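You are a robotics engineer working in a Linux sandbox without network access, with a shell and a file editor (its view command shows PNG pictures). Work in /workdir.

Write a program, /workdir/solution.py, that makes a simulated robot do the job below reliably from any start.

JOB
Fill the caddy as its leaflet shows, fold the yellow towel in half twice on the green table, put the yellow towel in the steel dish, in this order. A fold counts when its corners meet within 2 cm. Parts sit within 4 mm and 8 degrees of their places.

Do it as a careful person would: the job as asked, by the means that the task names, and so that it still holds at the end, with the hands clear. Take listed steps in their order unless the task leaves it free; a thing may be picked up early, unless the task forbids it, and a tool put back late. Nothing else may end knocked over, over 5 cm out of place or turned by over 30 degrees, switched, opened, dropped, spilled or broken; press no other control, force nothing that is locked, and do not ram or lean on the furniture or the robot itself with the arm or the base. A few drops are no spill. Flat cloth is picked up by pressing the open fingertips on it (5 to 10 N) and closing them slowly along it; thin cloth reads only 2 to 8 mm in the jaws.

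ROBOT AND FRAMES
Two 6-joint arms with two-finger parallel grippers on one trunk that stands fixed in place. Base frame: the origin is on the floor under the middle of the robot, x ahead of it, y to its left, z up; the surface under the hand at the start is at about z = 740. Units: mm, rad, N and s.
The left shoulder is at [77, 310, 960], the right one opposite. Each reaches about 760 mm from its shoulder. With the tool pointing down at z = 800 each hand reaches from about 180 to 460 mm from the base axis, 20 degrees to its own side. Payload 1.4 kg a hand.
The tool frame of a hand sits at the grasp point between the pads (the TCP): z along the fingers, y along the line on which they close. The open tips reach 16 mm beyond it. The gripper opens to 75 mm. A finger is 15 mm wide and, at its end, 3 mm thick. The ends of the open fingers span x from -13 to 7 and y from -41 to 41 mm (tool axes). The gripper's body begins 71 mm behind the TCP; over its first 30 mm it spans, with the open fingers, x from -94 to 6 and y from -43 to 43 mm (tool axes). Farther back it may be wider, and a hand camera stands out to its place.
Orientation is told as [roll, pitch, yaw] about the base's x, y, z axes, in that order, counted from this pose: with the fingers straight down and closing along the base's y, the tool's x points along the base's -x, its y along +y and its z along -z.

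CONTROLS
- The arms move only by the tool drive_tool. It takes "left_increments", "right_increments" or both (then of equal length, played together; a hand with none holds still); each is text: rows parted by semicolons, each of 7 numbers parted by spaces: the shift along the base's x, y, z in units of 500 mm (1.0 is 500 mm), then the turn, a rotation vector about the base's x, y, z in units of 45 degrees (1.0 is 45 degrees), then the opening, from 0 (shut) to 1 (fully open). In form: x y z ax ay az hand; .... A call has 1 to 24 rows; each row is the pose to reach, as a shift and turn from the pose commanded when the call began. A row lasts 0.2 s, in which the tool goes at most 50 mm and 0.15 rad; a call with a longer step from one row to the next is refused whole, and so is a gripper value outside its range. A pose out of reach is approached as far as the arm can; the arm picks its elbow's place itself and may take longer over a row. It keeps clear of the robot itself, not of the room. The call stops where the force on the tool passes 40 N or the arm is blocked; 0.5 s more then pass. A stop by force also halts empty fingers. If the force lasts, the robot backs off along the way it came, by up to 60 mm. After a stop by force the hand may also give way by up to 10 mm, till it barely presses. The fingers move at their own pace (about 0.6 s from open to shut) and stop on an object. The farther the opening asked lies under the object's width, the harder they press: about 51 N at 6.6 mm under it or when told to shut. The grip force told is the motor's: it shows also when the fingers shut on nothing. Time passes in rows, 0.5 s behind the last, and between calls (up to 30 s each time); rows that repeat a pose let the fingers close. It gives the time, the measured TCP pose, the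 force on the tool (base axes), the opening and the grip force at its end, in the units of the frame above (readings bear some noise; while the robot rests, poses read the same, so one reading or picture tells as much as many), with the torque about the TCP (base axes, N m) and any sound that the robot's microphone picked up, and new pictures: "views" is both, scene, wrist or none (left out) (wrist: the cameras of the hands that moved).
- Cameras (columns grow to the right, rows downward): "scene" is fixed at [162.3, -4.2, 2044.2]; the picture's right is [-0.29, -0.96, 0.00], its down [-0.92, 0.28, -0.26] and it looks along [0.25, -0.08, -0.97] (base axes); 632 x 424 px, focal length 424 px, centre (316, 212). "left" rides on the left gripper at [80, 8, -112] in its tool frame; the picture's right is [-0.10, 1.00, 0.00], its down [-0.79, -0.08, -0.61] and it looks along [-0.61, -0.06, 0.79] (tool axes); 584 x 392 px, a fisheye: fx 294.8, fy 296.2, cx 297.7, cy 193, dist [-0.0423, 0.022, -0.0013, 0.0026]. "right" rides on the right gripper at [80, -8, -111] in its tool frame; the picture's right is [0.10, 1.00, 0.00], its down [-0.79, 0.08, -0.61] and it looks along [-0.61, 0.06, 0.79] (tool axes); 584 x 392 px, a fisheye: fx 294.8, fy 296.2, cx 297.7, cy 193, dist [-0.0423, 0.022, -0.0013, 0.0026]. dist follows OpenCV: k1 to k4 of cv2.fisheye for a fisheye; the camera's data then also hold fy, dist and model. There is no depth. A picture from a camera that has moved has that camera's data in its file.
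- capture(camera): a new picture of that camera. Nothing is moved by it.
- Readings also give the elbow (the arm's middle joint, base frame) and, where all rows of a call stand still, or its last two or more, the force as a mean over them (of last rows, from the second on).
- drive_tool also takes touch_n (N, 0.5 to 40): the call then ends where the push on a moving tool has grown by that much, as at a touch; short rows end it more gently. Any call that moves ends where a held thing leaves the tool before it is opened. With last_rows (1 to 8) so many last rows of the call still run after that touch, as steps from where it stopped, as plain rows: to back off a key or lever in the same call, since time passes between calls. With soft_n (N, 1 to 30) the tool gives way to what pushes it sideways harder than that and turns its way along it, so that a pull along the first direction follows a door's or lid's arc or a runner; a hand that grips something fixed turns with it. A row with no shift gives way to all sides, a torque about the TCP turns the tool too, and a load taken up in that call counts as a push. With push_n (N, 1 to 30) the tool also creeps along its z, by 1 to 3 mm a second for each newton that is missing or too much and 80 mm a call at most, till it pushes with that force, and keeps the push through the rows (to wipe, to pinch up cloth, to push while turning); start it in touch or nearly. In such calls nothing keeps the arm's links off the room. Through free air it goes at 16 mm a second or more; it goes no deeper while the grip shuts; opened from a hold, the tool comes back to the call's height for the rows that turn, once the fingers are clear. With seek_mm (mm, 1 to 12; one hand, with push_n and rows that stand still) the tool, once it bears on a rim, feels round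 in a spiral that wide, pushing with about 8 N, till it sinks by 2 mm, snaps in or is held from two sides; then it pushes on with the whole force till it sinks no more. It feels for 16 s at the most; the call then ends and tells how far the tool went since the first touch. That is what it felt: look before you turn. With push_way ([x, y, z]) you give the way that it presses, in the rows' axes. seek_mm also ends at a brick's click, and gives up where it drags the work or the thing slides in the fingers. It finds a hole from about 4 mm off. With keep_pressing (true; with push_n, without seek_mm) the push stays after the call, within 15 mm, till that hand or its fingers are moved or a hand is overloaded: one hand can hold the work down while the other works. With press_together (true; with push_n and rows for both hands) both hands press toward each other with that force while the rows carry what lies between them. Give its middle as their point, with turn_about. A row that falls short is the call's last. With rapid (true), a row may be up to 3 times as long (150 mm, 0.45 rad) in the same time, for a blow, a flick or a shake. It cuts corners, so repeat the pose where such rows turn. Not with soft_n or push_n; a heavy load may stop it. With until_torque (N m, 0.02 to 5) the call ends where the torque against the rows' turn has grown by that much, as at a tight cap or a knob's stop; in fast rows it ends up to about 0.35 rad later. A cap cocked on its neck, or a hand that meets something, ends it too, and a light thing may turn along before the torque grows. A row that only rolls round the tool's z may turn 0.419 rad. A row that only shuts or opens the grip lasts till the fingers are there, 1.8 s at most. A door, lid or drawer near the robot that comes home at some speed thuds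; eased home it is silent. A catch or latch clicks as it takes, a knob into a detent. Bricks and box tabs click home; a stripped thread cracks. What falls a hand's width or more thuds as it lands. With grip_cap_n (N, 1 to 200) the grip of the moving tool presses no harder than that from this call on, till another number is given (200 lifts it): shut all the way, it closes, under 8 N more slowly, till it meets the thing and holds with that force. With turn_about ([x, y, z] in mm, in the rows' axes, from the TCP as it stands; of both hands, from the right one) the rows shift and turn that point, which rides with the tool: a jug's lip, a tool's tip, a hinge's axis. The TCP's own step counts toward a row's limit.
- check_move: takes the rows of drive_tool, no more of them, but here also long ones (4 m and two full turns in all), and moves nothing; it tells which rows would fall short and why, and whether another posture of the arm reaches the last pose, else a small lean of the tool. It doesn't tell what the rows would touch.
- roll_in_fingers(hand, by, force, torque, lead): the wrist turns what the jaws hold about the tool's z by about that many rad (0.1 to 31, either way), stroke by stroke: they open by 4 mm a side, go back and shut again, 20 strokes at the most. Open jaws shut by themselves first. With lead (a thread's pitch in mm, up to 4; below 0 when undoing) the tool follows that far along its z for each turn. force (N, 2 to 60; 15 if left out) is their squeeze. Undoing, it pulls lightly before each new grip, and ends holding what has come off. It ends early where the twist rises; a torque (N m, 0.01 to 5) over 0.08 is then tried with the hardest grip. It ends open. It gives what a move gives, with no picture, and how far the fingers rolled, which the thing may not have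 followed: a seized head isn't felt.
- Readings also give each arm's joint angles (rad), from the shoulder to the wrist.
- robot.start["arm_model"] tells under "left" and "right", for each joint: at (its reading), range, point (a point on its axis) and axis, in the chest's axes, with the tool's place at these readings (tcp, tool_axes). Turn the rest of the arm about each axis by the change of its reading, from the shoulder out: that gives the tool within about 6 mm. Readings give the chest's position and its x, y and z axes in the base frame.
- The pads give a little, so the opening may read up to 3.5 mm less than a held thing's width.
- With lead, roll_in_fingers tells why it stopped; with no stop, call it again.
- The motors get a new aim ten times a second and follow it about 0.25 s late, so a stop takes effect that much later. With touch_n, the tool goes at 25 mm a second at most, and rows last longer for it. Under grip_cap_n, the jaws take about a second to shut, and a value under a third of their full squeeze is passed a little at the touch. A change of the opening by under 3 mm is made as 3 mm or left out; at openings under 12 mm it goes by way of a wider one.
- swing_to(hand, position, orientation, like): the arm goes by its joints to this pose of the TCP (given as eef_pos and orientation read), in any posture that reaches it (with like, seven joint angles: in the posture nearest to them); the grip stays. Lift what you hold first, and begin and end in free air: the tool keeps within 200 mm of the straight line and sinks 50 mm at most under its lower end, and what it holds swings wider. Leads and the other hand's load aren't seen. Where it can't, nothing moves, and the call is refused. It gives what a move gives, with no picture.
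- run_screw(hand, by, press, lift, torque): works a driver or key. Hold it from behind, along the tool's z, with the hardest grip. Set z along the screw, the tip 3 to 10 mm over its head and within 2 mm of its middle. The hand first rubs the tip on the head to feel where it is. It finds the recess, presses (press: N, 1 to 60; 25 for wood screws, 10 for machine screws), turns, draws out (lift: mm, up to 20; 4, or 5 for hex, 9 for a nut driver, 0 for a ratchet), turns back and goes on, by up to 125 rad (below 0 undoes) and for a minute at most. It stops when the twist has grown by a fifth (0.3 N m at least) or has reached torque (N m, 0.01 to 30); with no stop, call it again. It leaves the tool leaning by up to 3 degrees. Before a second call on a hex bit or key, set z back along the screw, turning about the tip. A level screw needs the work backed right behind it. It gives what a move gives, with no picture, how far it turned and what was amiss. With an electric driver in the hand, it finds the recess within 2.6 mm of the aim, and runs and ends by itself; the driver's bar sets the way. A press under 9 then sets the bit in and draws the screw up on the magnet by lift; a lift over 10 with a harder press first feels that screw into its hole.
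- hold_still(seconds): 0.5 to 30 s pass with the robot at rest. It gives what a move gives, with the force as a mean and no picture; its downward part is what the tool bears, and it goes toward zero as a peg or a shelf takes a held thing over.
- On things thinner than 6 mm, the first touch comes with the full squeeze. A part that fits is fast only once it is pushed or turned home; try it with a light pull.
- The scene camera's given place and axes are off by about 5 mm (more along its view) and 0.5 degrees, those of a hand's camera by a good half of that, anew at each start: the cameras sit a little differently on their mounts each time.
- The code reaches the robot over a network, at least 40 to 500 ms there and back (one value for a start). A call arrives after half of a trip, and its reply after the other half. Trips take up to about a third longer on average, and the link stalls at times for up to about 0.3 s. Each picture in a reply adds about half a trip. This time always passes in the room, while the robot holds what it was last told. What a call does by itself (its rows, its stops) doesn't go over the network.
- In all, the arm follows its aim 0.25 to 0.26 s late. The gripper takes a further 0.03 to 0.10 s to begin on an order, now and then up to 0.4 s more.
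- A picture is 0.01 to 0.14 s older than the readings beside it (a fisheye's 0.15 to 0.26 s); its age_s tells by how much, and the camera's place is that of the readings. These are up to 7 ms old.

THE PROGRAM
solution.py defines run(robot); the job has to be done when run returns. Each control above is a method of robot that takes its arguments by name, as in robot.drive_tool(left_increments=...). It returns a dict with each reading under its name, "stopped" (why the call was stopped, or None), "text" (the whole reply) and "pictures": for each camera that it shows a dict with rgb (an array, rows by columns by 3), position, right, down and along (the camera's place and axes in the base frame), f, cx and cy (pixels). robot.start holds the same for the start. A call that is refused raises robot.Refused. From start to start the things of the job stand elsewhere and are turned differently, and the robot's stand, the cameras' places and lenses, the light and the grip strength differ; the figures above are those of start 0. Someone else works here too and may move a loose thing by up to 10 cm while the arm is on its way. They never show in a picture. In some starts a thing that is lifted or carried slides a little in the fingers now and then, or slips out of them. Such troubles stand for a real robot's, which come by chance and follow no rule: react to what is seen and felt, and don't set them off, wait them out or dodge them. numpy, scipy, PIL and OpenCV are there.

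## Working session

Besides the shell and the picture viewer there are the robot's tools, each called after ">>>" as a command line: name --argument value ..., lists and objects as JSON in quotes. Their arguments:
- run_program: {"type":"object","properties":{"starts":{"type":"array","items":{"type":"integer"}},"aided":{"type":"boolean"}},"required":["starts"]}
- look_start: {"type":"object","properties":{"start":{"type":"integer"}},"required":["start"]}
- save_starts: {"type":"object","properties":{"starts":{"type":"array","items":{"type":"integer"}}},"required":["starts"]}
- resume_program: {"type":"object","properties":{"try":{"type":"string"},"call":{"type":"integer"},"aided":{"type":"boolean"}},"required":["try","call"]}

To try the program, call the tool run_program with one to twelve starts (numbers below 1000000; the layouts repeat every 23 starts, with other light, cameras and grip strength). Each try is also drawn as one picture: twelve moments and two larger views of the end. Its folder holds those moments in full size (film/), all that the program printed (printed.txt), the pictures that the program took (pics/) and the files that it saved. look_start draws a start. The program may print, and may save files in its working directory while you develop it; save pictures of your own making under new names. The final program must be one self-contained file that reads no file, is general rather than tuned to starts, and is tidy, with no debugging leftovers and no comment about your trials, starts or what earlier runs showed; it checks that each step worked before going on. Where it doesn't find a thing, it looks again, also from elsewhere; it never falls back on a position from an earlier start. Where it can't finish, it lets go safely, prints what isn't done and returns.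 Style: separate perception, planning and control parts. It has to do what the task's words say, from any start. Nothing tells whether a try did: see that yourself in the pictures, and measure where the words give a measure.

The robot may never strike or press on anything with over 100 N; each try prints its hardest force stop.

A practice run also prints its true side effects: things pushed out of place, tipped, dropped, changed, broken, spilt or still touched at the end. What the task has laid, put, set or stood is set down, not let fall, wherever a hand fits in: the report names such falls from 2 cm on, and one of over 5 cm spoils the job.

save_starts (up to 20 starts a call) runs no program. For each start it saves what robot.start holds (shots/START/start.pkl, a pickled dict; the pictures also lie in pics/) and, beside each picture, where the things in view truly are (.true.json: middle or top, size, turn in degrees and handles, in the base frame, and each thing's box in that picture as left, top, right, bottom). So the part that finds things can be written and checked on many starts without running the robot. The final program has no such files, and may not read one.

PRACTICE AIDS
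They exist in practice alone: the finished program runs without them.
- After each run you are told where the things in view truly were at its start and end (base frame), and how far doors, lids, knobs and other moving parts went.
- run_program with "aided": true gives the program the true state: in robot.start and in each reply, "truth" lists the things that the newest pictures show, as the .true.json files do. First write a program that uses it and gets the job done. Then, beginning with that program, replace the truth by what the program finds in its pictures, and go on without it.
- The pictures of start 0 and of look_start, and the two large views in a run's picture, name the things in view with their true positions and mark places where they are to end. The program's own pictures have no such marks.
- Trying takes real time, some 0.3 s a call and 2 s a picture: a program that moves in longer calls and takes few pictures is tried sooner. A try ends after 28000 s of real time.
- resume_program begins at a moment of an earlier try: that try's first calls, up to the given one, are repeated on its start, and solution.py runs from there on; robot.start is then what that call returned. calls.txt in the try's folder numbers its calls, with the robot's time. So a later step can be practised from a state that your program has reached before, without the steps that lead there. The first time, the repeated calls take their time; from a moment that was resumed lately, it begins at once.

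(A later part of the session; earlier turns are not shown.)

```bash
cd /workdir; sed -n 1,330p src/e_cloth.py
```

```text
from e_transfer import *  # build: drop

# ======================================================================================
# Planning: pinching, dragging and folding cloth
# ======================================================================================
SIGHT_DISTANCE = 90.0
OUTWARD = {"left": 1.0, "right": -1.0}
INWARD_HEM = {"left": "ahead", "right": "behind"}
# Dragged by a corner, the bulk of the cloth follows this far behind, with the short hem at this angle to it.
TRAIL, TRAIL_ANGLE = 200.0, 0.6


def polyline(points, spacing):
    """Points along the straight lines through these, at most `spacing` apart, without the first one."""
    return np.vstack([np.linspace(start, end, 2 + int(np.linalg.norm(end - start) / spacing))[1:]
                      for start, end in zip(points[:-1], points[1:])])


def trail(path, bulk, length=TRAIL):
    """Where the bulk of the cloth is while it is drawn along the path."""
    places = []
    for point in path:
        bulk = point + (bulk - point) * min(1.0, length / (np.linalg.norm(bulk - point) + 1e-6))
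        places.append(bulk)
    return np.array(places)


def first_found(choices):
    return next((choice for choice in choices if choice is not None), None)


class Grasp:
    """A way to pinch so many layers: the fingers' opening and push, and how far the outer tip stands beyond the edge.

    If it does, it stands on the table and turns the edge up; else both tips gather a ridge.
    """

    def __init__(self, layers, opening, out, force, inset=None):
        self.layers, self.opening, self.out, self.force = layers, opening, out, force
        inner = LAYER * layers * 0.55
        self.height, self.cant = (inner / 2, math.asin(inner / opening)) if out > 0.0 else (1.0 + LAYER * (layers - 1), 0.0)
        self.inset = inset or 8.0 + 8.0 * layers
        self.least = 2.6 * layers - 1.4


# By layers, in the order in which they are tried.
BY_EDGE = {1: [Grasp(1, 40.0, 10.0, 7.0), Grasp(1, 48.0, 10.0, 8.0), Grasp(1, 52.0, 12.0, 10.0)],
           2: [Grasp(2, 48.0, 10.0, 11.0, 42.0), Grasp(2, 52.0, 12.0, 12.0, 42.0), Grasp(2, 58.0, 12.0, 13.0, 42.0)]}
BY_SPINE = [Grasp(3, opening, 8.0, force, TWICE_FOLDED[0] / 2) for opening, force in ((52.0, 10.0), (56.0, 12.0), (60.0, 14.0))]
FROM_TOP = [Grasp(1, 40.0, -8.0, 6.0), Grasp(1, 48.0, -8.0, 7.0), Grasp(1, 56.0, -8.0, 8.0)]
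WELL_INSIDE = [Grasp(1, 40.0, -20.0, 6.0, 32.0), Grasp(1, 50.0, -20.0, 7.5, 32.0)]
# By the layers that are to stay below: the upper one of two, or the upper two of four.
UPPER_HALF = {1: [Grasp(1, opening, -12.0, force, 28.0) for opening, force in ((40.0, 5.0), (36.0, 3.0), (44.0, 6.5))],
              2: [Grasp(2, opening, -12.0, force, 70.0) for opening, force in ((44.0, 6.0), (50.0, 8.0))]}
# A ridge of a single layer reads no more than this, and an edge no more than that.
SINGLE_RIDGE, SINGLE_EDGE = 7.2, 5.0


def grasp_lists(corner):
    """The series of grasps by which the corner may be taken, the best first."""
    if corner.under:
        return [UPPER_HALF[corner.under]]
    return [BY_EDGE[1][:1] + FROM_TOP] * int(corner.flaw < FLAT_FLAW) + [FROM_TOP, WELL_INSIDE]


class Pinch:
    """Two fingertips that close across a corner's hem "ahead" or "behind", by the first of these grasps.

    The hand looks along that hem (sense 1) or back (sense -1), turned by `toe` and with its tips tilted by `tilt`.
    """

    def __init__(self, side, corner, hem, grasps, sense=1.0, tilt=0.0, toe=0.0, rim=CLOTH_Z):
        self.side, self.corner, self.hem, self.grasps, self.grasp = side, corner, hem, grasps, grasps[0]
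        self.sense, self.tilt, self.toe, self.rim, self.opening = sense, tilt, toe, rim, grasps[0].opening
        along, beside = (corner.ahead, corner.behind) if hem == "ahead" else (corner.behind, corner.ahead)
        inward, depth = unit(beside - (beside @ along) * along), self.opening - self.grasp.out
        self.yaw, self.across = bearing(sense * along) + toe, rot_z(toe) @ inward
        self.cant = self.grasp.cant * np.sign(np.cross(heading(self.yaw), inward)[2])
        slant = np.clip((beside @ along) / max(beside @ inward, 0.1), 0.0, 0.5)
        self.exact, self.within = self.grasp.out > 0.0 and corner.flaw < 1.8, ["dish"] * (corner.under > 1)
        self.inset = self.grasp.inset + depth * slant + self.opening / 2 * abs(math.sin(toe))
        self.point = at_height(corner.point + self.inset * along + (depth - self.opening / 2) * inward,
                               TABLE_Z + self.grasp.height + LAYER * corner.under)

    def anew(self, corner, grasps, more_tilt=0.0):
        return Pinch(self.side, corner, self.hem, grasps, self.sense, self.tilt + more_tilt, self.toe, self.rim)


def hem_pinch(side, corner):
    """One of the two pinches that hold a hem: the hands face each other, tilted and toed out to make room."""
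    tilt, toe = (0.15, 0.0) if side == "left" else (0.3, -0.3)
    return Pinch(side, corner, INWARD_HEM[side], BY_EDGE[1] + FROM_TOP[:2], 1.0, tilt, toe)


class Scoop:
    """A leaning hand that shuts on an edge of the cloth, from below and above. The frame's x runs inward from the edge."""

    OPENING, CANT = 52.0, 0.6
    START = np.array([OPENING / 2 * math.cos(CANT), 0.0, 3.0 + (OPENING / 2 + 2.5) * math.sin(CANT)])
    END = np.array([OPENING * math.cos(CANT) - 4.0, 0.0, 8.0])

    def __init__(self, side, edge, pose):
        self.side, self.edge, self.pose, self.slide = side, edge, pose, edge.R @ (self.END - self.START)


# The held hem's way, as (ahead, height) from the line on which the corners are to meet: the towel hangs free,
# its lower half is draped on the table, and the hem comes back over it.
HANG, DRAPE, OVER = (-30.0, 400.0), ((15.0, 365.0), (112.0, 273.0), (243.0, 135.0)), ((177.0, 119.0), (115.0, 92.0))
# So much of the cloth falls beyond the fingers that let go of a hem.
STUB = 17.0
# In the second fold the inner layer gains this much on the outer one. The hem is laid askew in the first to allow for half of it.
INNER_GAIN = 26.5
SKEW = Pose((0.0, -7.5, 0.0), rot_z(10.0 / TOWEL_LENGTH))


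class Page:
    """The second fold: the left side of the once folded towel is turned over onto its right side, like a page.

    The right hand has that side by the hems and the left one farther on. They lean apart to make room, and past
    the top the left one lets go. Stops are (across, height, the right hand's cant) from the corner that stays.
    """

    HOLDS = {"right": 46.0, "left": 165.0}
    RISING, FALLING = ((232.0, 75.0, 0.3), (175.0, 128.0, 0.3)), ((120.0, 120.0, 0.45), (80.0, 92.0, 0.7))
    LAYING = ((40.0, 52.0, 0.9), (23.0, 24.0, 0.9))

    def __init__(self, planner, folded):
        self.planner, self.base = planner, Pose(at_height(folded.corner(-1, -1).point, TABLE_Z), folded.frame.R)
        self.pinch = Pinch("right", folded.corner(-1, 1), "behind", BY_EDGE[2], rim=CLOTH_Z + LAYER / 2)
        edge = self.base @ Pose((self.HOLDS["left"], folded.size[1] + 5.0, 0.0), rot_z(-math.pi / 2))
        self.scoop = Scoop("left", edge, self.hand("left", edge.to_world(Scoop.START), -Scoop.CANT, Scoop.OPENING))

    def hand(self, side, point, cant, opening=36.0):
        pose = self.planner.hand_at(side, point, bearing(self.base.R[:, 0]), cant=cant, most=0.4)
        return pose if self.planner.free(side, pose, opening) else None

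    def at(self, side, across, height, cant):
        return self.hand(side, self.base.to_world((self.HOLDS[side], across, height)), cant)

    def both(self, across, height, cant):
        """The two hands at a stop, or None."""
        for more in np.arange(0.0, 0.5, 0.05):
            hands = {"right": self.at("right", across, height, cant + more / 2),
                     "left": self.at("left", across, height, -Scoop.CANT - more)}
            if None not in hands.values() and self.planner.apart(hands, 36.0 if height < 100.0 > across else 5.0):
                return hands
        return None

    def is_feasible(self):
        return bool(self.scoop.pose and self.planner.pinch_hand(self.pinch) and all(self.at("right", *stop) for stop in self.LAYING)
                    and all(self.both(*stop) for stop in self.FALLING + self.RISING))

    def result(self):
        return Rectangle(self.base @ Pose((*TWICE_FOLDED / 2, CLOTH_Z - TABLE_Z), np.eye(3)), TWICE_FOLDED)


class Drag:
    """A corner's way over the table, as the poses of the hand that has pinched it.

    With `partner`, the hand keeps its hold, and the hem's other corner is expected there.
    """

    def __init__(self, pinch, way, cost=0.0, partner=None):
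        self.pinch, self.way, self.cost, self.partner = pinch, way, cost, partner
        self.point = pinch.point


# The twice folded towel is drawn by its spine, which is held this far from the opposite side (its tail) and this high.
# It can go straight ahead and turn about its tail, or more exactly about a pivot behind that.
# The spine passes the dish's rim through these stops (ahead, height, lean): the hand leans back by as much as
# the tail droops, else the upper layers would creep forward.
SLIDE_ARM, SLIDE_PIVOT, SLIDE_HEIGHT, STACK_HEIGHT = 116.0, 155.0, 20.0, 19.0
ENTRY = ((-45.0, 45.0, 0.45), (5.0, 64.0, 0.75), (45.0, 58.0, 0.8), (70.0, 38.0, 0.8), (95.0, 20.0, 0.8), (128.0, 15.0, 0.7),
         (163.0, 14.0, 0.0))


def tail_of(folded):
    """The frame on the table at the middle of the twice folded towel's open side, with x toward its spine."""
    return Pose(at_height(folded.frame.to_world((0.0, -folded.size[1] / 2, 0.0)), TABLE_Z), folded.frame.R @ rot_z(math.pi / 2))


def with_tail(tail):
    return Rectangle(tail @ Pose((TWICE_FOLDED[1] / 2, 0.0, CLOTH_Z - TABLE_Z), rot_z(-math.pi / 2)), TWICE_FOLDED)


class Slide:
    """The twice folded towel's way, as the poses of the hand that has pinched its spine; it may end short of the dish."""

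    def __init__(self, pinch, way, result, complete):
        self.pinch, self.way, self.result, self.complete = pinch, way, result, complete


class Tuck:
    """Two fingertips that close on a corner of the stack from this opening, by this stroke.

    The outer one pins the lower layers where they show, and the inner one wipes the uppermost toward it.
    """

    def __init__(self, corner, pose, opening, stroke, edge):
        self.corner, self.pose, self.opening, self.stroke, self.edge = corner, pose, opening, stroke, edge


class Haul:
    """The heap's way over the table, as the first and last pose of the hand that has its middle."""

    def __init__(self, side, first, last):
        self.side, self.first, self.last, self.point = side, first, last, first.p


class Stance:
    """How a hand that has taken a corner roughly is to stand while the towel hangs, in the terms of a hem's pinch."""

    def __init__(self, inset, toe):
        self.inset, self.toe, self.tilt, self.opening, self.exact = inset, toe, 0.0, 0.0, False


class Pair:
    """Two corners that the hands take at once to lay the towel out: the pinch and the stance of each hand."""

    def __init__(self, pinches, stances):
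        self.pinches, self.stances = pinches, stances
        self.point = np.mean([pinch.point for pinch in pinches.values()], axis=0)


class ClothPlanner:
    """Chooses where the towel is spread and folded, and the hands' poses on it."""

    def __init__(self, space):
        self.space, self.scene = space, space.scene

    def caddy_berth(self):
        """The least y of the caddy's middle that leaves room for the towel."""
        return min(270.0, self.scene.calibration.table.p[1] + TABLE_HALF[1] - CADDY_HALF[0] - 30.0)

    def front(self):
        """The place before the robot, between the caddy and the dish, at which the towel is spread."""
        calibration, dish = self.scene.calibration, self.scene.things["dish"].pose
        dish_edge = dish.p[1] + np.abs(dish.R[1, :2]) @ DISH_HALF[:2]
        y = max(min(-50.0, calibration.caddy.p[1] - CADDY_HALF[0] - 200.0), dish_edge + 220.0)
        return np.array([max(350.0, calibration.table.p[0] - TABLE_HALF[0] + 110.0), y, CLOTH_Z])

    def room(self, points, *but):
        """The distance of each point on the table from its edges and from the things on it."""
        gaps = [thing.distance(points + 5.0 * UP) for name, thing in self.scene.things.items()
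                if name not in ("towel", *but) and name not in self.scene.seated]
        return np.min(gaps if "table" in but else [*gaps, self.scene.calibration.inside_table(points)], axis=0)

    def room_for(self, cloth, *but):
        return self.room(polyline([corner.point for corner in cloth.corners() * 2][:5], 40.0), *but).min()

    def hand_at(self, side, point, yaw, tilt=0.0, rise=0.0, lean=False, most=0.85, cant=0.0):
        """The hand with its fingertips at the point, tilted as much more as it takes to reach there and `rise` higher.

        Without `lean` it tilts about the line on which the fingers close, so that both tips stay level.
        None if `most` is not enough.
        """
        azimuth = self.space.kinematics[side].azimuth(point)
        for more in np.arange(0.0, most + 0.01, 0.05):
            axes = (rot(-more * heading(azimuth + math.pi / 2)) @ hand_axes(yaw, tilt, cant) if lean
                    else hand_axes(yaw, tilt + more * np.sign(math.cos(yaw - azimuth)), cant))
            pose = tip_pose(point, axes)
            if self.space.reaches(side, pose, 0.12) and self.space.reaches(side, pose.shifted(rise * UP), 0.08):
                return pose
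        return None

    def free(self, side, pose, opening, *ignore):
        return pose is not None and self.space.clearance(side, pose, opening, ignore=("towel", "arm", *ignore)) > 6.0

    def pinch_hand(self, pinch):
        """The hand's pose for the pinch, or None."""
        pose = self.hand_at(pinch.side, pinch.point, pinch.yaw, pinch.tilt, 45.0, most=max(0.7 - pinch.tilt, 0.0), cant=pinch.cant)
        return pose if self.free(pinch.side, pose, pinch.opening, *pinch.within) else None

    def pinches(self, side, corner, tilts=(0.0,)):
        """The pinches by which the hand can take the corner, each with the hand's pose."""
        for hem, sense, tilt in itertools.product(("ahead", "behind"), (1.0, -1.0), tilts):
            options = (Pinch(side, corner, hem, grasps, sense, tilt) for grasps in grasp_lists(corner))
            yield from itertools.islice(((pinch, pose) for pinch in options if (pose := self.pinch_hand(pinch))), 1)

    def beside(self, pinch):
        """The pinch, tilted as much more as it takes to keep clear of the other hand, and the hand's pose for it; or None."""
        for more in np.arange(0.0, 0.26, 0.05):
            tilted = pinch.anew(pinch.corner, pinch.grasps, more)
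            pose = self.pinch_hand(tilted)
            if pose and self.space.clearance(pinch.side, pose, pinch.opening, ignore=("towel", *pinch.within)) > 5.0:
                return tilted, pose
        return None

    def sighting(self, side, pose, opening):
        """A pose a little way back from this one, from which the hand's camera shows what the fingers will touch; or None."""
        sign = np.sign(wrap(self.space.kinematics[side].azimuth(pose.p) - bearing(-pose.R[:, 0])))
        for turn, far in itertools.product((0.0, 0.15, 0.3, -0.15), (SIGHT_DISTANCE, 0.75 * SIGHT_DISTANCE)):
            axes = rot_z(sign * turn) @ pose.R
            back = Pose(pose.p - far * axes[:, 2], axes)
            back = self.space.lifted(side, back, back.p[2])
            if back and np.linalg.norm(back.p - pose.p) < 1.3 * far and self.space.clearance(side, back, opening, ignore=("towel",)) > 3.0:
                return back
        return None

    def apart(self, hands, opening):
        return self.space.gap(*(self.space.balls(side, pose, opening) for side, pose in hands.items())) > 18.0

    # ---- Spreading ----

    def drag_way(self, pinch, path, turns, down):
        """The hand's poses that take the pinched corner along the path, turned by these angles, and maybe down; or None."""
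        way, grasp = [], pinch.point + 10.0 * pinch.across - pinch.corner.point
        heights = np.where(self.scene.things["dish"].distance(path + 5.0 * UP) < 70.0, 60.0, 38.0)
        for point, turn, height in zip(path, turns, heights):
            last = down and len(way) == len(path) - 1
            point = at_height(point + rot_z(turn) @ grasp, CLOTH_Z + (0.0 if last else height))
            level = self.hand_at(pinch.side, point, pinch.yaw + turn, rise=45.0, most=0.7) if last else None
            way.append(level or self.hand_at(pinch.side, point, pinch.yaw + turn, rise=45.0, lean=True, most=0.7))
            if not self.free(pinch.side, way[-1], pinch.opening):
                return None
        return way

    def drag_by(self, pinch, path, inwards, down=True):
        """The drag by this pinch along the path, with the cloth about toward `inwards` from the corner; or None."""
        turns = np.unwrap([0.0] + [bearing(inward) - bearing(pinch.corner.inward) for inward in inwards])[1:]
        shares = np.arange(1, len(path) + 1) / len(path)
        first = self.pinch_hand(pinch)
        for slack in (0.0, 0.3, -0.3, 0.6, -0.6, 0.9, -0.9) if first is not None else ():
            way = self.drag_way(pinch, path, turns * np.minimum(3.0 * shares, 1.0) + slack * shares, down)
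            if way is not None:
                return Drag(pinch, way, abs(slack) + 2.0 * tilt_of(first) + tilt_of(way[-1]) + 3.0 * abs(way[-1].R[2, 1]))
        return None

    def drag(self, sides, corner, hem, path, inwards):
        """The best drag of the corner along the path, or None. A pinch across `hem` leaves the cloth flatter."""
```

```bash
cd /workdir; sed -n 330,640p src/e_cloth.py
```

```text
        """The best drag of the corner along the path, or None. A pinch across `hem` leaves the cloth flatter."""
        drags = filter(None, (self.drag_by(pinch, path, inwards) for side in sides for pinch, _ in self.pinches(side, corner)))
        return min(drags, key=lambda drag: drag.cost + 0.7 * (drag.pinch.hem != hem) - 0.03 * drag.pinch.grasp.out, default=None)

    def stretch(self, towel, corner, turns, least_room=-100.0):
        """The best drag that draws the corner out of the heap, so that its short hem straightens; or None.

        The pull is turned by one of these angles from the way straight out, away from the side on which that hem lies.
        The hem's other corner is to have `least_room` where it comes out.
        """
        hem, sign = ("ahead", -1.0) if towel.straight_run(corner, -1.0) > TOWEL_WIDTH + 20.0 else ("behind", 1.0)
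        away = unit(corner.point - towel.middle)
        anchor = corner.point - 160.0 * (rot_z(0.7 * sign) @ away)
        choices = []
        for turn, length in itertools.product(turns, (150.0, 175.0, 200.0, 220.0, 240.0)):
            end = corner.point + length * (rot_z(sign * turn) @ away)
            span, back = np.linalg.norm(end - anchor), unit(anchor - end)
            room = self.room(np.linspace(end, end + min(span, TOWEL_WIDTH) * back, 12)).min()
            reach = min(np.linalg.norm((end - kinematics.base)[:2]) for kinematics in self.space.kinematics.values())
            merit = min(span, 365.0) + 1.5 * min(room, 45.0) - 25.0 * abs(turn - 1.25) - 0.4 * max(reach - 580.0, 0.0)
            mate = end + 250.0 * (rot_z(0.8 * sign) @ unit(towel.middle - end))
            if room > 5.0 and reach < 670.0 and span > 325.0 and self.room(mate[None])[0] > least_room:
                choices.append((merit - 0.02 * length, end, rot_z(-sign * math.pi / 4) @ back))
        for side, (_, end, inward) in itertools.product(SIDES[::-1], sorted(choices, key=lambda choice: -choice[0])[:10]):
            path = polyline([corner.point, end], 60.0)
            drag = self.drag([side], corner, hem, path, [inward] * len(path))
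            if drag is not None:
                return drag
        return None

    def haul(self, towel):
        """The haul that brings the heap before the robot; or None."""
        goal = self.front() + (20.0, -20.0, 0.0)
        for side in SIDES[::-1] if np.linalg.norm(goal - towel.middle) > 40.0 else ():
            yaw = self.space.kinematics[side].azimuth(towel.middle)
            first = self.hand_at(side, towel.middle + 4.0 * UP, yaw, rise=70.0)
            last = first and self.hand_at(side, goal + 4.0 * UP, yaw, tilt_of(first), 70.0)
            if self.free(side, first, FULL_OPENING) and self.free(side, last, FULL_OPENING):
                return Haul(side, first, last)
        return None

    def align(self, towel, hem):
        """The drag that should leave the hem before the robot, slanting so that its trailing corner can be tugged; or None."""
        front, gaps, choices = self.front(), Heap(towel).gaps, []
        ends = [end for end in SIDES if end in hem.flat or getattr(hem, end).doubt < 0.5]
        vias = Grid((280.0, front[1] - 360.0), (640.0, front[1] + 280.0), 70.0).points(CLOTH_Z).reshape(-1, 3)
        for end, ahead, out, via in itertools.product(ends, (60.0, 120.0), (130.0, 190.0), [None, *vias[self.room(vias) > 50.0]]):
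            corner, goal = getattr(hem, end), front + (ahead, OUTWARD[end] * out, 0.0)
            path = polyline([corner.point, goal] if via is None else [corner.point, via, goal], 50.0)
            bulk = trail(path, towel.middle)
            spans = np.linalg.norm(bulk - path, axis=1)
            back = rot_z(-OUTWARD[end] * TRAIL_ANGLE) @ unit(bulk[-1] - goal)
            askew, partner = wrap(bearing(OUTWARD[end] * back) + 1.35 + 0.55 * OUTWARD[end]), goal + TOWEL_WIDTH * back
            cost = 100.0 * abs(askew) + 1.5 * max(150.0 - spans.min(), 0.0) + TRAIL - spans[-1] + 1.5 * len(path)
            cost += max(120.0 - self.room(bulk[1:]).min(initial=120.0), 0.0) + 0.7 * max(front[0] - partner[0], 0.0)
            cost += 0.2 * max(path[:, 0].max() - 520.0, 0.0) + 3.0 * max(40.0 - self.room(path).min(), 0.0)
            cost += 0.15 * np.sum(np.maximum(30.0 - towel.grid.lookup(gaps, path[1:4], 30.0), 0.0))
            over_cloth = towel.grid.lookup(gaps, path - (bulk - towel.middle), 30.0).min() < -45.0
            if np.linalg.norm(bulk[-1] - towel.middle) > 25.0 and spans.min() > 70.0 and not over_cloth:
                choices.append((cost, corner, INWARD_HEM[end], path, bulk - path))
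        return first_found(self.drag(SIDES, *choice[1:]) for choice in sorted(choices, key=lambda choice: choice[0])[:15])

    def tugs(self, towel, hem, side):
        """Pulls on the hem's corner at this side, as (cost, path, the bulk's path, the other corner thereafter).

        A corner that trails over the table comes to lie flat, so a bunched one has to be drawn along some way.
        """
        corner, mate, sign = getattr(hem, side), getattr(hem, other(side)), OUTWARD[side]
        out, flat = unit(corner.point - mate.point), other(side) in hem.flat and mate.flaw < 1.0
        beside = sign * wrap(bearing(towel.middle - corner.point) - bearing(-out))
        pulls = list(itertools.product(np.arange(0.0, 1.66, 0.15), np.arange(80.0, 381.0, 30.0)))
        for turn, length in [(0.0, max(TOWEL_WIDTH - hem.span, 5.0))] * flat + pulls:
            path = polyline([corner.point, corner.point + length * (rot_z(-sign * turn) @ out)], 50.0)
            bulk = trail(path, towel.middle)
            angle = beside + (TRAIL_ANGLE - beside) * min(length / 250.0, 1.0)
            back = -out if length < 70.0 else rot_z(-sign * angle) @ unit(bulk[-1] - path[-1])
            point = path[-1] + (TOWEL_WIDTH - 12.0) * back
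            travel, askew = np.linalg.norm(point - mate.point), wrap(bearing(sign * back) + 1.25)
            cost = 0.1 * length + 40.0 * abs(askew) + 40.0 * corner.flaw
            cost += 0.0 if flat else max(160.0 - travel, 0.0) + 50.0 * abs(turn - 0.85)
            cost += 0.5 * max(90.0 - self.room(bulk).min(), 0.0) + 0.3 * max(40.0 - self.room(path).min(), 0.0)
            cost += max(90.0 - self.room(point[None])[0], 0.0) + max(330.0 - point[0], 0.0)
            cost += 0.4 * max(np.linalg.norm((point - self.space.kinematics[other(side)].base)[:2]) - 480.0, 0.0)
            if abs(askew) < 0.8 and self.room(path, "dish").min() > 30.0 and (flat or travel > 90.0 and turn > 0.5):
                square = [-back, rot_z(sign * math.pi / 2) @ back][::int(-sign)]
                yield cost, path, bulk - path, Corner(point, *square, 0.0)

    def tug(self, towel, hem):
        """The drag by which one hand, holding on, brings the hem's other corner flat to the other hand; or None."""
        sides = [side for side in hem.flat if self.pinch_hand(hem_pinch(side, getattr(hem, side)))]
        choices = sorted(((*tug, side) for side in sides for tug in self.tugs(towel, hem, side)), key=lambda tug: tug[0])
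        for cost, path, inwards, partner, side in choices[:25]:
            second = self.pinch_hand(hem_pinch(other(side), partner)) if cost < 200.0 else None
            drag = second and self.drag_by(hem_pinch(side, getattr(hem, side)), path, inwards, False)
            if drag and self.apart({side: drag.way[-1], other(side): second}, 48.0):
                return Drag(drag.pinch, drag.way, cost, partner.point)
        return None

    def rough_holds(self, side, corner, line, inset=20.0):
        """The hand's ways to hold the corner at its end of a line from right to left, as (cost, pose, pinch, stance)."""
        holds = []
        for pinch, pose in self.pinches(side, corner, (0.0, 0.3)):
            turn = OUTWARD[side] * wrap(pinch.yaw - bearing(line) + math.pi / 2)
            kept = np.clip(turn, -0.8, 0.6)
            cost = tilt_of(pose) + 0.4 * abs(turn - kept) - 0.01 * pinch.grasp.out
            holds.append((cost, pose, pinch, Stance(inset, OUTWARD[side] * (math.pi / 2 + kept))))
        return sorted(holds, key=lambda hold: hold[0])

    def pair(self, corners, most_askew):
        """The best way for the hands to take these two corners at once; or None.

        Two of the cloth's own corners can be drawn a hem's length apart, and others only as far as they lie.
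        """
        right, left = sorted(corners, key=lambda corner: corner.point[1])
        line, sure = left.point - right.point, max(left.doubt, right.doubt) < -0.5
        if np.linalg.norm(line) < (95.0 if sure else 150.0) or abs(bearing(line) - math.pi / 2) > most_askew:
            return None
        inset = 20.0 if sure else max(20.0, (TOWEL_WIDTH - np.linalg.norm(line)) / 2)
        inset += UPPER_HALF[1][0].inset - 16.0 if left.under else 0.0
        options = itertools.product(self.rough_holds("left", left, line, inset), self.rough_holds("right", right, line, inset))
        for both in sorted(options, key=lambda both: both[0][0] + both[1][0]):
            poses, pinches, stances = (dict(zip(SIDES, part)) for part in list(zip(*both))[1:])
            if self.apart(poses, 48.0) and self.flat_site(stances):
                return Pair(pinches, stances)
        return None

    def spreading_moves(self, towel, left_at, drags):
        """Moves that bring a short hem nearer to being held at both ends, the most promising first; or None for each.

        The more `drags` there have been since the towel was last lifted, the sooner it is lifted again.
        """
        hems, tips, turns = towel.hems(left_at), towel.tips()[:4], np.arange(0.95, 1.6, 0.1)
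        ends = [(hem.left, hem.right) for hem in hems if max(hem.left.flaw, hem.right.flaw) < BUNCHED_FLAW]
        yield from (self.tug(towel, hem) for hem in hems)
        yield from (self.pair(corners, 0.9 if drags < 2 else 1.4) for corners in ends)
        yield from (self.align(towel, hem) for hem in hems if drags < 4)
        for corner in tips[:1] if towel.is_heap() and drags < 2 else ():
            yield self.stretch(towel, corner, turns, 5.0)
            yield self.haul(towel)
            yield self.stretch(towel, corner, turns)
        guesses = [(a.doubt + b.doubt + max(np.linalg.norm(a.point - b.point) - 290.0, 0.0) / 100.0, self.pair, (a, b), 1.4)
                   for a, b in itertools.combinations(tips, 2)]
        for corner in tips:
            guesses += [(corner.doubt + drags + 0.8, self.stretch, towel, corner, turns),
                        (corner.doubt + drags + 1.2, self.align, towel, Hem(corner, corner, ["left"])),
                        (corner.doubt + drags + 2.0, self.stretch, towel, corner, np.arange(-0.25, 2.1, 0.15))]
        for _, plan, *terms in sorted([*guesses, (3.0, self.haul, towel)], key=lambda guess: guess[0]):
            yield plan(*terms)

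    # ---- Folding ----

    def hem_hands(self, pinches, line, span, ahead, height, lean=True):
        """The hands that hold a side of this span stretched, `ahead` of a line on the table and `height` above it; or None."""
        hands = {}
        for side, pinch in pinches.items():
            point = line.to_world((ahead, OUTWARD[side] * (span / 2 - pinch.inset - 1.5), height))
            yaw = bearing(-OUTWARD[side] * line.R[:, 1]) + pinch.toe
            hands[side] = self.hand_at(side, point, yaw, pinch.tilt, 0.0 if lean else 45.0, lean, 1.1)
            if not self.free(side, hands[side], 0.0 if lean else pinch.opening):
                return None
        return hands if self.apart(hands, 10.0) else None

    def site(self, pinches, length, place, stops, suits=bool, span=TOWEL_WIDTH):
        """The line near `place` (x, y, yaw) from which the held cloth is to lie ahead over this length; or None.

        The hands have to reach the stops there, and the cloth as it will lie has to suit what follows.
        """
        steps = itertools.product((0.0, 20.0, -20.0, -40.0), np.arange(-120.0, 121.0, 20.0), (0.0, 0.1, -0.1, 0.2, -0.2))
        choices = []
        for step in steps:
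            x, y, yaw = np.add(place, step)
            line = Pose((x, y, CLOTH_Z), rot_z(yaw))
            cloth = Rectangle(line.shifted(length / 2 * line.R[:, 0]), np.array([length, span]))
            room = self.room_for(cloth)
            if room > 15.0:
                choices.append((np.linalg.norm(np.multiply(step, (1.5, 1.0, 250.0))) - 2.0 * min(room, 50.0), line, cloth))
        for _, line, cloth in sorted(choices, key=lambda choice: choice[0]):
            if all(self.hem_hands(pinches, line, span, *stop) for stop in stops) and suits(cloth):
                return line
        return None

    def fold_site(self, pinches):
        """The line on the table at which the first fold's corners are to meet; or None."""
        def suits(folded, play):
            pages = [Page(self, Rectangle(folded.frame.shifted(shift), folded.size)) for shift in play]
            return all(page.is_feasible() for page in pages)

        stops = [HANG, *DRAPE, *OVER, (0.0, 2.0, False), (55.0, 2.0, False)]
        plays = ([(0.0, 0.0, 0.0), (30.0, 10.0, 0.0), (30.0, -10.0, 0.0), (-15.0, 0.0, 0.0)], [(0.0, 0.0, 0.0)])
        return first_found(self.site(pinches, ONCE_FOLDED[0], (320.0, -70.0, 0.0), stops, lambda folded: suits(folded, play))
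                           for play in plays)

    def flat_site(self, pinches, span=TOWEL_WIDTH):
        """Where the towel, held by a side of this span, can be laid out over as much of its length as has room; or None.

        Gives the line that it will lie from, the span, and the held side's way.
        """
        less = (TOWEL_LENGTH - TOWEL_WIDTH) * (span > TOWEL_LENGTH - 45.0)
        for length in TOWEL_LENGTH - np.arange(less, 161.0, 40.0):
            way = [(ahead, height - less) for ahead, height in DRAPE if ahead < length - 40.0]
            way += [(length - 25.0, 40.0), (length + 5.0, 10.0)]
            line = self.site(pinches, length, (330.0, -70.0, 0.0), (HANG, *way), span=span)
            if line is not None:
                return line, span, way
        return None

    def turning_back(self, folded, from_dish):
        """The drag that opens the second fold, and takes the towel before the robot if it is in the dish; or None."""
        for pinch, _ in self.pinches("right", folded.corner(-1, -1, 2)):
            end = self.front() + (70.0, 110.0, 0.0) if from_dish else pinch.point + 225.0 * folded.frame.R[:, 1]
            way = [self.hand_at("right", at_height(pinch.point + share * (end - pinch.point), CLOTH_Z + height), pinch.yaw, lean=True)
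                   for share, height in ((0.15, 70.0), (0.5, 115.0), (0.8, 70.0), (1.0, LAYER))]
            if pinch.hem == "ahead" and all(self.free("right", pose, pinch.opening) for pose in way):
                return Drag(pinch, way)
        return None

    def tuck(self, corner, floor, gap):
        """The tuck against the greater part of the uppermost layer's gap at this corner frame; or None."""
        axis = int(np.argmax(gap))
        inward, along, opening = corner.R[:, axis], corner.R[:, 1 - axis], min(gap[axis] + 30.0, 65.0)
        point = at_height(corner.p + (gap[1 - axis] + 18.0) * along + (5.0 + opening / 2) * inward, floor + STACK_HEIGHT)
        cant = math.asin(LAYER / opening) * np.sign(np.cross(along, inward)[2])
        poses = (self.hand_at("right", point, bearing(sense * along), rise=45.0, most=0.6, cant=sense * cant) for sense in (1.0, -1.0))
        pose = min((pose for pose in poses if self.free("right", pose, opening, "dish")), key=tilt_of, default=None)
        return pose and Tuck(corner, pose, opening, min(gap[axis] + 3.0, 26.0), -np.sign(pose.R[:, 1] @ inward))

    # ---- Stowing ----

    def centring(self, folded):
        """The haul that slides the stack along the dish's floor to its middle; or None."""
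        middle = self.scene.things["dish"].pose.p
        yaw = self.space.kinematics["right"].azimuth(middle)
        first, last = (self.hand_at("right", at_height(point, DISH_FLOOR + STACK_HEIGHT + LAYER / 2), yaw, rise=45.0)
                       for point in (folded.frame.p, middle))
        return first and last and Haul("right", first, last)

    def gate(self):
        """The frame on the table at the middle of the dish's left rim, with x across the dish."""
        dish = self.scene.things["dish"].pose
        across = rot_z(wrap(2 * bearing(dish.R[:, 0])) / 2 - math.pi / 2)
        return Pose(at_height(dish.p - DISH_HALF[1] * across[:, 0], TABLE_Z), across)

    def tracks(self, folded):
        """Free ways for the twice folded towel to the dish's rim, as frames of its tail; the shortest first."""
        start, gate = tail_of(folded), self.gate()
        for forward, veer in [(0.0, 0.0), *itertools.product(np.arange(30.0, 211.0, 30.0), (0.0, 0.4, 0.8, 1.2))]:
            veered = start @ Pose(np.zeros(3), rot_z(veer))
            turning = veered @ Pose((forward, 0.0, 0.0), np.eye(3))
            goal = gate.to_world((max(gate.to_local(turning.p)[0] + 60.0, -folded.size[1] / 2), 0.0, 0.0))
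            course = bearing(goal - turning.p)
            turns = np.linspace(0.0, wrap(course - bearing(veered.R[:, 0]) + 2.0) - 2.0, 4)
            stops = [start, veered, *(turning @ Pose(np.zeros(3), rot_z(turn)) for turn in turns), Pose(goal, rot_z(course))]
            track = [tail for before, after in zip(stops, stops[1:]) for tail in straight(before, after, 25.0, 0.2)]
            bound = [tail.R[:, 0] @ gate.R[:, 0] > 0.6 for tail in track]
            if all(self.room_for(with_tail(tail), "table", *["dish"] * int(inbound)) > 5.0
                   for tail, inbound in zip(track[2:], bound[2:])):
                yield [tail for tail, inbound in zip(track, bound)
                       if not inbound or gate.to_local(tail.to_world((SLIDE_ARM, 0.0, 0.0)))[0] < ENTRY[0][0] - 10.0]

    def entry(self, folded, track):
        """The spine's stops over the rim, as (frame, lean); they swerve so that the trailing stack comes to lie straight."""
        gate, start, choices = self.gate(), tail_of(folded), []
        before = [tail.to_world((SLIDE_ARM, 0.0, 0.0)) for tail in (start, *track)]
        for swerve in np.arange(-45.0, 46.0, 7.5):
            places = [(ahead, swerve * (1.0 - ahead / ENTRY[-1][0]) ** 0.7, height) for ahead, height, _ in ENTRY]
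            path = polyline(np.vstack([before, gate.to_world(np.multiply(places, (1.0, 1.0, 0.0)))]), 10.0)
            pivot = trail(path, before[0] - SLIDE_PIVOT * start.R[:, 0], SLIDE_PIVOT)[-1]
            choices.append((abs(gate.to_local(pivot)[1]) + 0.1 * abs(swerve), places))
        return [(gate @ Pose(place, np.eye(3)), stop[2]) for place, stop in zip(min(choices)[1], ENTRY)]

    def slide_by(self, pinch, folded, track):
        """The slide by this pinch along the track and into the dish, as far as the right hand can follow it."""
        grip, way = pinch.yaw - bearing(folded.frame.R[:, 1]), []
        stops = [(tail @ Pose((SLIDE_ARM, 0.0, SLIDE_HEIGHT), np.eye(3)), 0.0) for tail in track]
        for stop, back in stops + self.entry(folded, track):
            cant = pinch.cant - np.sign(pinch.cant) * back
            pose = first_found(self.hand_at("right", stop.p, bearing(stop.R[:, 0]) + grip, lean=lean, most=most, cant=cant)
                               for lean, most in ((False, 0.3), (True, 0.7), (False, 0.6)))
            if not self.free("right", pose, 12.0, "dish"):
                count = min(len(way), len(track))
                return Slide(pinch, way[:count], with_tail(track[count - 1]) if count else folded, False)
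            way.append(pose)
        return Slide(pinch, way, with_tail(self.gate() @ Pose((DISH_HALF[1] - TWICE_FOLDED[1] / 2, 0.0, 0.0), np.eye(3))), True)

    def spine_pinch(self, folded, sense, toes):
        """The least oblique pinch of the spine's middle that the right hand can make nearly upright; or None."""
        for toe in toes:
            pinch = Pinch("right", folded.corner(1, 1), "ahead", BY_SPINE, sense, 0.0, toe)
            pose = self.pinch_hand(pinch)
            if pose and tilt_of(pose) < 0.35 and self.sighting("right", pose, pinch.opening):
                return pinch
        return None

    def stowing(self, folded, holds=2):
        """The first of at most so many slides that take the twice folded towel into the dish; or None."""
        pinches = [self.spine_pinch(folded, 1.0, np.arange(0.0, -0.66, -0.05)), self.spine_pinch(folded, -1.0, [0.0])]
        pinches = list(filter(None, pinches))
        for track in self.tracks(folded) if pinches else ():
            slide = max((self.slide_by(pinch, folded, track) for pinch in pinches), key=lambda slide: len(slide.way))
            ends = (Rectangle(slide.result.frame.shifted((play, 0.0, 0.0)), TWICE_FOLDED) for play in (18.0, 0.0))
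            if slide.complete or holds > 1 and len(slide.way) > 3 and all(self.stowing(end, holds - 1) for end in ends):
                return slide
        return None
```

```bash
cd /workdir; for d in runs/076_start* runs/082_start*; do echo "== $d"; grep -n -E "^[0-9]+ (stow|pinched|edge right|pinch right (52|56|60).0 1[024])" $d/dbg.txt | head -0; awk '/ stow /{print last; print; f=1; next} / rect /{last=$0; if(f){print; f=0}} f&&/ (pinch|pinched|edge) /{print}' $d/dbg.txt | cut -c1-190; done 2>&1 | head -150
```

```text
== runs/076_start70
543 rect four 0123[275,-195,743] [4,-6,7] [-6,-3,10] [-7,12,19] max 21 2 (array([ 363.9, -127.8,  743. ]), -0.05, array([208.7, 150.7]), 6)
552 stow 1.0 True [0.35, 0.19, 0.19, 0.19, 0.19, 0.19, 0.19, 0.26, 0.61, 0.2]
555 edge right [-0.5 -9.2  0. ]
561 pinch right 52.0 10.0 tilt 15.73 width 8.4
563 pinched four 0123[274,-183,743] [4,-6,6] [-8,-2,9] [-7,12,19] max 21  tips [356. -96. 762.] dish [ 395. -585.]
578 rect four 0213[501,-541,747] [-16,0,5] [2,0,6] [-15,23,16] max 29 2 (array([ 395.1, -584.5,  750. ]), 2.86, array([211.1, 148.3]), 8)
== runs/076_start71
617 rect four 2301[297,-209,743] [1,-4,5] [-2,-12,13] [-4,0,21] max 12 2 (array([ 384.6, -143.2,  743. ]), 0.05, array([204.7, 151.1]), 5)
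626 stow 1.0 True [0.35, 0.19, 0.19, 0.05, 0.35, 0.22, 0.19, 0.19, 0.26, 0.61, 0.19]
629 edge right [  0.6 -13.2   0. ]
635 pinch right 52.0 10.0 tilt 13.84 width 8.4
637 pinched four 2301[298,-198,743] [0,-4,5] [-4,-11,13] [-5,2,20] max 13  tips [ 364. -115.  762.] dish [ 395. -385.]
650 rect four 2301[492,-328,747] [-1,2,5] [-9,-5,12] [-7,-1,21] max 11 2 (array([ 394.8, -380.3,  750. ]), 3.05, array([214.3, 145.4]), 6)
== runs/076_start72
727 rect four 3210[335,-260,743] [-19,1,1] [-5,3,12] [-9,14,13] max 19 2 (array([ 420.3, -184.6,  743. ]), 0.05, array([206.2, 144.3]), 6)
736 stow 1.0 True [0.44, 0.19, 0.22, 0.31, 0.24, 0.19, 0.19, 0.19, 0.19, 0.19, 0.56, 0.61]
740 edge right [ 0.1 -2.8  0. ]
746 pinch right 52.0 10.0 tilt 17.88 width 7.5
748 pinched four 3210[335,-255,743] [-19,1,2] [-5,3,12] [-8,15,12] max 19  tips [ 398. -152.  763.] dish [ 295. -635.]
761 rect four 3210[364,-533,747] [-19,1,4] [-3,0,12] [-21,27,17] max 34 2 (array([ 302.7, -612.5,  750. ]), -3.09, array([206.6, 148.2]), 11)
== runs/076_start73
366 rect four 2301[316,-190,743] [0,-4,8] [-2,-2,16] [0,13,27] max 17 2 (array([ 407.1, -119.7,  743. ]), -0.03, array([200.6, 144. ]), 6)
375 stow 1.0 True [0.35, 0.19, 0.09, 0.35, 0.2, 0.19, 0.19, 0.19, 0.61, 0.51]
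379 edge right [-0.1 -3.   0. ]
385 pinch right 52.0 10.0 tilt 13.84 width 8.1
387 pinched four 2301[317,-185,743] [0,-3,8] [-2,-1,14] [0,12,25] max 15  tips [391. -86. 759.] dish [ 395. -535.]
399 rect four 2301[516,-481,747] [-1,-2,8] [-1,-5,15] [9,11,26] max 18 2 (array([ 406.4, -520.8,  750. ]), 2.87, array([202. , 141.7]), 6)
684 rect four 3210[314,-186,744] [0,-5,5] [4,-4,15] [6,13,19] max 19 2 (array([ 396.4, -104.6,  743. ]), 0.11, array([200., 148.]), 3)
693 stow 1.0 True [0.53, 0.19, 0.09, 0.35, 0.22, 0.19, 0.19, 0.19, 0.56, 0.61]
697 edge right [ 0.3 -2.5  0. ]
702 pinch right 52.0 10.0 tilt 17.88 width 8.6
704 pinched four 3210[309,-171,743] [0,-5,5] [2,-4,16] [6,13,18] max 19  tips [376. -69. 764.] dish [ 395. -535.]
717 rect four 3210[510,-485,747] [-3,1,5] [-11,6,14] [-2,17,17] max 17 2 (array([ 405.1, -521.2,  750. ]), 2.84, array([210.4, 141.8]), 7)
== runs/076_start74
== runs/076_start75
== runs/076_start76
539 rect four 2301[274,-190,743] [1,-2,6] [-7,-2,12] [2,9,23] max 14 2 (array([ 371.6, -129.8,  743. ]), -0.05, array([201.9, 147.2]), 6)
548 stow 1.0 True [0.4, 0.19, 0.19, 0.19, 0.19, 0.19, 0.19, 0.19, 0.26, 0.61, 0.2]
551 edge right [-0.1 -3.2  0. ]
557 pinch right 52.0 10.0 tilt 15.73 width 8.4
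559 pinched four 2301[274,-178,743] [1,-3,6] [-8,-1,12] [2,8,24] max 13  tips [358. -91. 761.] dish [ 395. -585.]
572 rect four 2301[498,-512,747] [1,-1,6] [-9,-1,13] [1,9,22] max 14 2 (array([ 392.3, -570.3,  750. ]), 3.01, array([205.3, 150.4]), 7)
== runs/076_start77
== runs/076_start78
== runs/076_start79
319 rect four 3210[336,-200,743] [-3,3,5] [-7,5,20] [3,16,21] max 16 2 (array([ 422.1, -115.7,  743. ]), 0.1, array([201.2, 150.9]), 4)
328 stow 1.0 True [0.53, 0.19, 0.09, 0.09, 0.31, 0.19, 0.19, 0.19, 0.26, 0.61, 0.19]
332 edge right [ 0.8 -7.9  0. ]
338 pinch right 52.0 10.0 tilt 17.88 width 7.4
340 pinched four 3210[335,-191,743] [-4,3,5] [-9,7,19] [2,16,19] max 16  tips [399. -84. 762.] dish [ 395. -485.]
353 rect four 3210[478,-383,747] [-6,4,4] [-14,7,18] [7,30,20] max 31 2 (array([ 394.6, -454.1,  750. ]), -3.13, array([208.6, 151.8]), 8)
515 rect four 3210[336,-206,743] [1,-4,5] [-7,-4,19] [1,3,24] max 11 2 (array([ 424.4, -127.5,  743. ]), 0.09, array([200. , 146.9]), 6)
524 stow 1.0 True [0.35, 0.19, 0.09, 0.1, 0.28, 0.19, 0.19, 0.19, 0.56, 0.61]
528 edge right [ 0.9 -9.8  0. ]
534 pinch right 52.0 10.0 tilt 12.3 width 7.8
536 pinched four 3210[335,-193,743] [0,-4,5] [-8,-3,17] [-2,4,19] max 10  tips [400. -98. 760.] dish [ 395. -485.]
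549 rect four 3210[487,-411,747] [-3,-1,5] [-14,-7,16] [-6,19,19] max 28 2 (array([ 398.8, -462.6,  750. ]), 2.99, array([208.6, 149.6]), 10)
== runs/076_start80
== runs/076_start81
379 rect four 2301[294,-219,743] [-2,-3,6] [-1,-11,11] [-3,0,21] max 11 2 (array([ 406.1, -149. ,  743. ]), -0.0, array([204.1, 155.3]), 5)
388 stow 1.0 True [0.53, 0.19, 0.14, 0.31, 0.22, 0.19, 0.19, 0.19, 0.19, 0.61, 0.51]
391 edge right [ -0.  -15.7   0. ]
396 pinch right 52.0 10.0 tilt 17.88 width 8.4
398 pinched four 2301[292,-209,743] [-2,-3,6] [-1,-11,11] [-3,2,22] max 13  tips [ 387. -120.  761.] dish [ 395. -635.]
414 rect four 2301[527,-601,747] [-2,1,6] [-4,-5,12] [1,8,21] max 14 2 (array([ 451.3, -615.6,  750. ]), 2.77, array([219.6, 144.8]), 23)
== runs/082_start82
430 rect four 1320[357,-259,743] [-6,19,0] [-5,20,6] [6,8,23] max 21 2 (array([ 433.5, -148.3,  743. ]), 0.31, array([207.4, 152.6]), 6)
439 stow -1.0 False [0.19, 0.19, 0.19, 0.19]
442 edge right [  3.3 -10.6   0. ]
447 pinch right 52.0 10.0 tilt 10.92 width 8.7
449 pinched four 1320[356,-254,743] [-5,20,0] [-4,21,6] [5,10,23] max 22  tips [ 426. -118.  759.] dish [ 345. -535.]
459 rect four 1320[488,-336,743] [1,23,0] [3,22,6] [7,9,24] max 23 2 (array([ 389.3, -269.8,  743. ]), 2.04, array([200.7, 145.1]), 8)
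459 rect four 1320[488,-336,743] [1,23,0] [3,22,6] [7,9,24] max 23 2 (array([ 389.3, -269.8,  743. ]), 2.04, array([200.7, 145.1]), 8)
462 stow 1.0 True [0.19, 0.19, 0.19, 0.61, 0.51]
465 edge right [3.6 1.8 0. ]
470 pinch right 52.0 10.0 tilt 10.92 width 10.2
472 pinched four 1320[483,-335,743] [0,21,0] [2,22,6] [9,11,24] max 22  tips [ 359. -287.  762.] dish [ 345. -535.]
483 rect four 3120[448,-478,747] [-1,-1,5] [1,20,6] [4,18,19] max 21 2 (array([ 354.6, -528.3,  750. ]), 3.08, array([204.7, 142.8]), 4)
== runs/082_start83
731 rect four 0123[284,-189,743] [0,-4,6] [-3,-11,10] [-5,-3,21] max 11 2 (array([ 372.1, -125.3,  743. ]), 0.05, array([204.4, 151.6]), 4)
740 stow 1.0 True [0.31, 0.19, 0.19, 0.19, 0.19, 0.19, 0.19, 0.19, 0.19, 0.56, 0.61]
744 edge right [ 0.3 -5.5  0. ]
749 pinch right 52.0 10.0 tilt 12.3 width 8.5
751 pinched four 0123[284,-180,743] [0,-4,6] [-4,-11,10] [-5,-1,20] max 11  tips [352. -90. 760.] dish [ 295. -535.]
770 rect four 0123[365,-473,747] [2,-3,5] [-7,-15,8] [-12,-3,19] max 17 2 (array([ 283.8, -543.8,  750. ]), -3.01, array([213.4, 149.9]), 8)
== runs/082_start84
== runs/082_start85
498 rect four 3210[339,-229,743] [2,-3,5] [-16,-12,8] [-6,3,24] max 20 2 (array([ 409.9, -147.5,  743. ]), 0.2, array([205.2, 146.6]), 8)
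507 stow 1.0 True [0.4, 0.19, 0.19, 0.06, 0.31, 0.2, 0.19, 0.19, 0.61, 0.51]
511 edge right [ 1.  -4.9  0. ]
516 pinch right 52.0 10.0 tilt 13.84 width 7.8
518 pinched four 3210[338,-224,743] [1,-3,5] [-17,-10,8] [-7,7,22] max 20  tips [ 380. -118.  762.] dish [ 445. -435.]
530 rect four 3210[497,-335,747] [3,1,5] [-18,0,8] [-15,25,21] max 31 2 (array([ 421.3, -433.6,  750. ]), -2.9, array([209.6, 155.4]), 8)
== runs/082_start86
528 rect four 3210[315,-273,743] [2,-3,5] [-1,-13,7] [-6,0,18] max 14 2 (array([ 389.4, -193.4,  743. ]), 0.21, array([206.9, 145.6]), 5)
537 stow 1.0 True [0.44, 0.19, 0.19, 0.24, 0.2, 0.19, 0.19, 0.19, 0.56, 0.61]
540 edge right [ 0.7 -3.4  0. ]
546 pinch right 52.0 10.0 tilt 15.73 width 8.8
548 pinched four 3210[312,-267,743] [2,-2,5] [-6,-9,9] [-9,10,17] max 19  tips [ 360. -160.  762.] dish [ 395. -635.]
560 rect four 3210[471,-552,747] [-2,2,5] [-6,-10,8] [-14,21,16] max 31 2 (array([ 389.6, -623.6,  750. ]), -3.05, array([215.8, 147.4]), 9)
== runs/082_start87
== runs/082_start88
478 rect four 3210[321,-230,743] [4,-7,3] [-3,-9,8] [-11,6,20] max 19 2 (array([ 397.6, -142.1,  743. ]), 0.25, array([203.6, 141.3]), 5)
487 stow 1.0 True [0.35, 0.19, 0.19, 0.06, 0.13, 0.24, 0.19, 0.19, 0.26, 0.61, 0.19]
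490 edge right [ 1.1 -4.4  0. ]
495 pinch right 52.0 10.0 tilt 13.84 width 7.7
497 pinched four 3210[318,-223,743] [4,-7,3] [-4,-8,9] [-10,9,19] max 21  tips [ 364. -114.  761.] dish [ 395. -385.]
510 rect four 3210[470,-294,747] [0,3,6] [-12,10,9] [-19,37,20] max 41 2 (array([ 394.4, -377.8,  750. ]), -2.99, array([216.9, 143.4]), 7)
== runs/082_start89
379 rect four 3210[345,-216,743] [0,2,5] [-3,-12,7] [-2,0,23] max 14 2 (array([ 420.9, -127.4,  743. ]), 0.19, array([201.9, 148.2]), 4)
388 stow 1.0 True [0.35, 0.19, 0.05, 0.13, 0.35, 0.22, 0.19, 0.19, 0.19, 0.61, 0.51]
391 edge right [ 1.8 -9.4  0. ]
396 pinch right 52.0 10.0 tilt 13.84 width 8.5
398 pinched four 3210[343,-206,743] [0,1,5] [-6,-9,9] [-4,4,20] max 13  tips [ 390. -100.  760.] dish [ 395. -535.]
411 rect four 3210[482,-477,747] [-3,4,4] [-14,-7,5] [-14,10,20] max 17 2 (array([ 386.5, -525.1,  750. ]), 3.01, array([208.2, 154.8]), 8)
== runs/082_start90
423 rect four 1320[317,-239,743] [-7,23,0] [-8,17,5] [-2,15,25] max 24 2 (array([ 386.8, -138.1,  743. ]), 0.2, array([198.4, 148.9]), 8)
432 stow 1.0 True [0.35, 0.19, 0.19, 0.24, 0.2, 0.19, 0.19, 0.19, 0.61, 0.51]
435 edge right [ 1.7 -8.8  0. ]
440 pinch right 52.0 10.0 tilt 13.84 width 8.3
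442 pinched four 1320[312,-229,743] [-4,23,0] [-5,17,5] [-2,18,25] max 23  tips [ 356. -111.  761.] dish [ 395. -535.]
457 rect four 3120[489,-523,747] [-15,-12,1] [-6,3,5] [-8,1,24] max 19 2 (array([ 376.1, -539. ,  750. ]), 2.73, array([198.6, 143. ]), 8)
== runs/082_start91
357 rect four 3210[305,-222,743] [2,1,6] [-1,-6,11] [4,3,22] max 10 2 (array([ 386.7, -138.8,  743. ]), 0.17, array([201.4, 145.6]), 3)
366 stow 1.0 True [0.35, 0.19, 0.19, 0.24, 0.19, 0.19, 0.19, 0.19, 0.61, 0.51]
370 edge right [ 1.  -6.1  0. ]
375 pinch right 52.0 10.0 tilt 13.84 width 8.0
377 pinched four 3210[303,-214,743] [2,1,6] [-3,-5,11] [2,6,21] max 12  tips [ 358. -108.  761.] dish [ 395. -535.]
392 rect four 3210[489,-495,747] [0,2,6] [-12,1,10] [2,18,21] max 21 2 (array([ 379.6, -538. ,  750. ]), 2.84, array([198.4, 146. ]), 12)
715 rect four 3210[302,-217,743] [6,-10,2] [-3,-15,7] [-6,1,23] max 16 2 (array([ 381.2, -141.6,  743. ]), 0.17, array([205.5, 145.9]), 4)
724 stow 1.0 True [0.35, 0.19, 0.19, 0.22, 0.19, 0.19, 0.19, 0.26, 0.61, 0.19]
727 edge right [ 1.  -5.9  0. ]
732 pinch right 52.0 10.0 tilt 13.84 width 8.0
734 pinched four 3210[301,-210,743] [4,-10,3] [-5,-14,8] [-5,4,23] max 18  tips [ 354. -112.  762.] dish [ 395. -536.]
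746 rect four 3210[497,-481,747] [0,-3,5] [-12,-5,9] [-3,25,24] max 32 2 (array([ 390.6, -534.2,  750. ]), 2.93, array([209.9, 152.5]), 6)
== runs/082_start92
446 rect four 3210[303,-198,743] [1,-1,5] [-2,-16,12] [3,-3,22] max 16 2 (array([ 399. , -124.9,  743. ]), 0.13, array([200.9, 145.7]), 4)
455 stow 1.0 True [0.49, 0.19, 0.14, 0.35, 0.24, 0.19, 0.19, 0.19, 0.61, 0.51]
459 edge right [ 0.5 -3.9  0. ]
465 pinch right 52.0 10.0 tilt 17.88 width 8.4
467 pinched four 3210[301,-187,743] [1,-1,5] [-6,-13,14] [0,2,19] max 16  tips [371. -90. 760.] dish [ 445. -535.]
480 rect four 3210[553,-487,747] [-2,1,5] [-14,-10,12] [0,6,22] max 22 2 (array([ 458.4, -515.4,  750. ]), 2.89, array([209.9, 146.4]), 6)
== runs/082_start93
```

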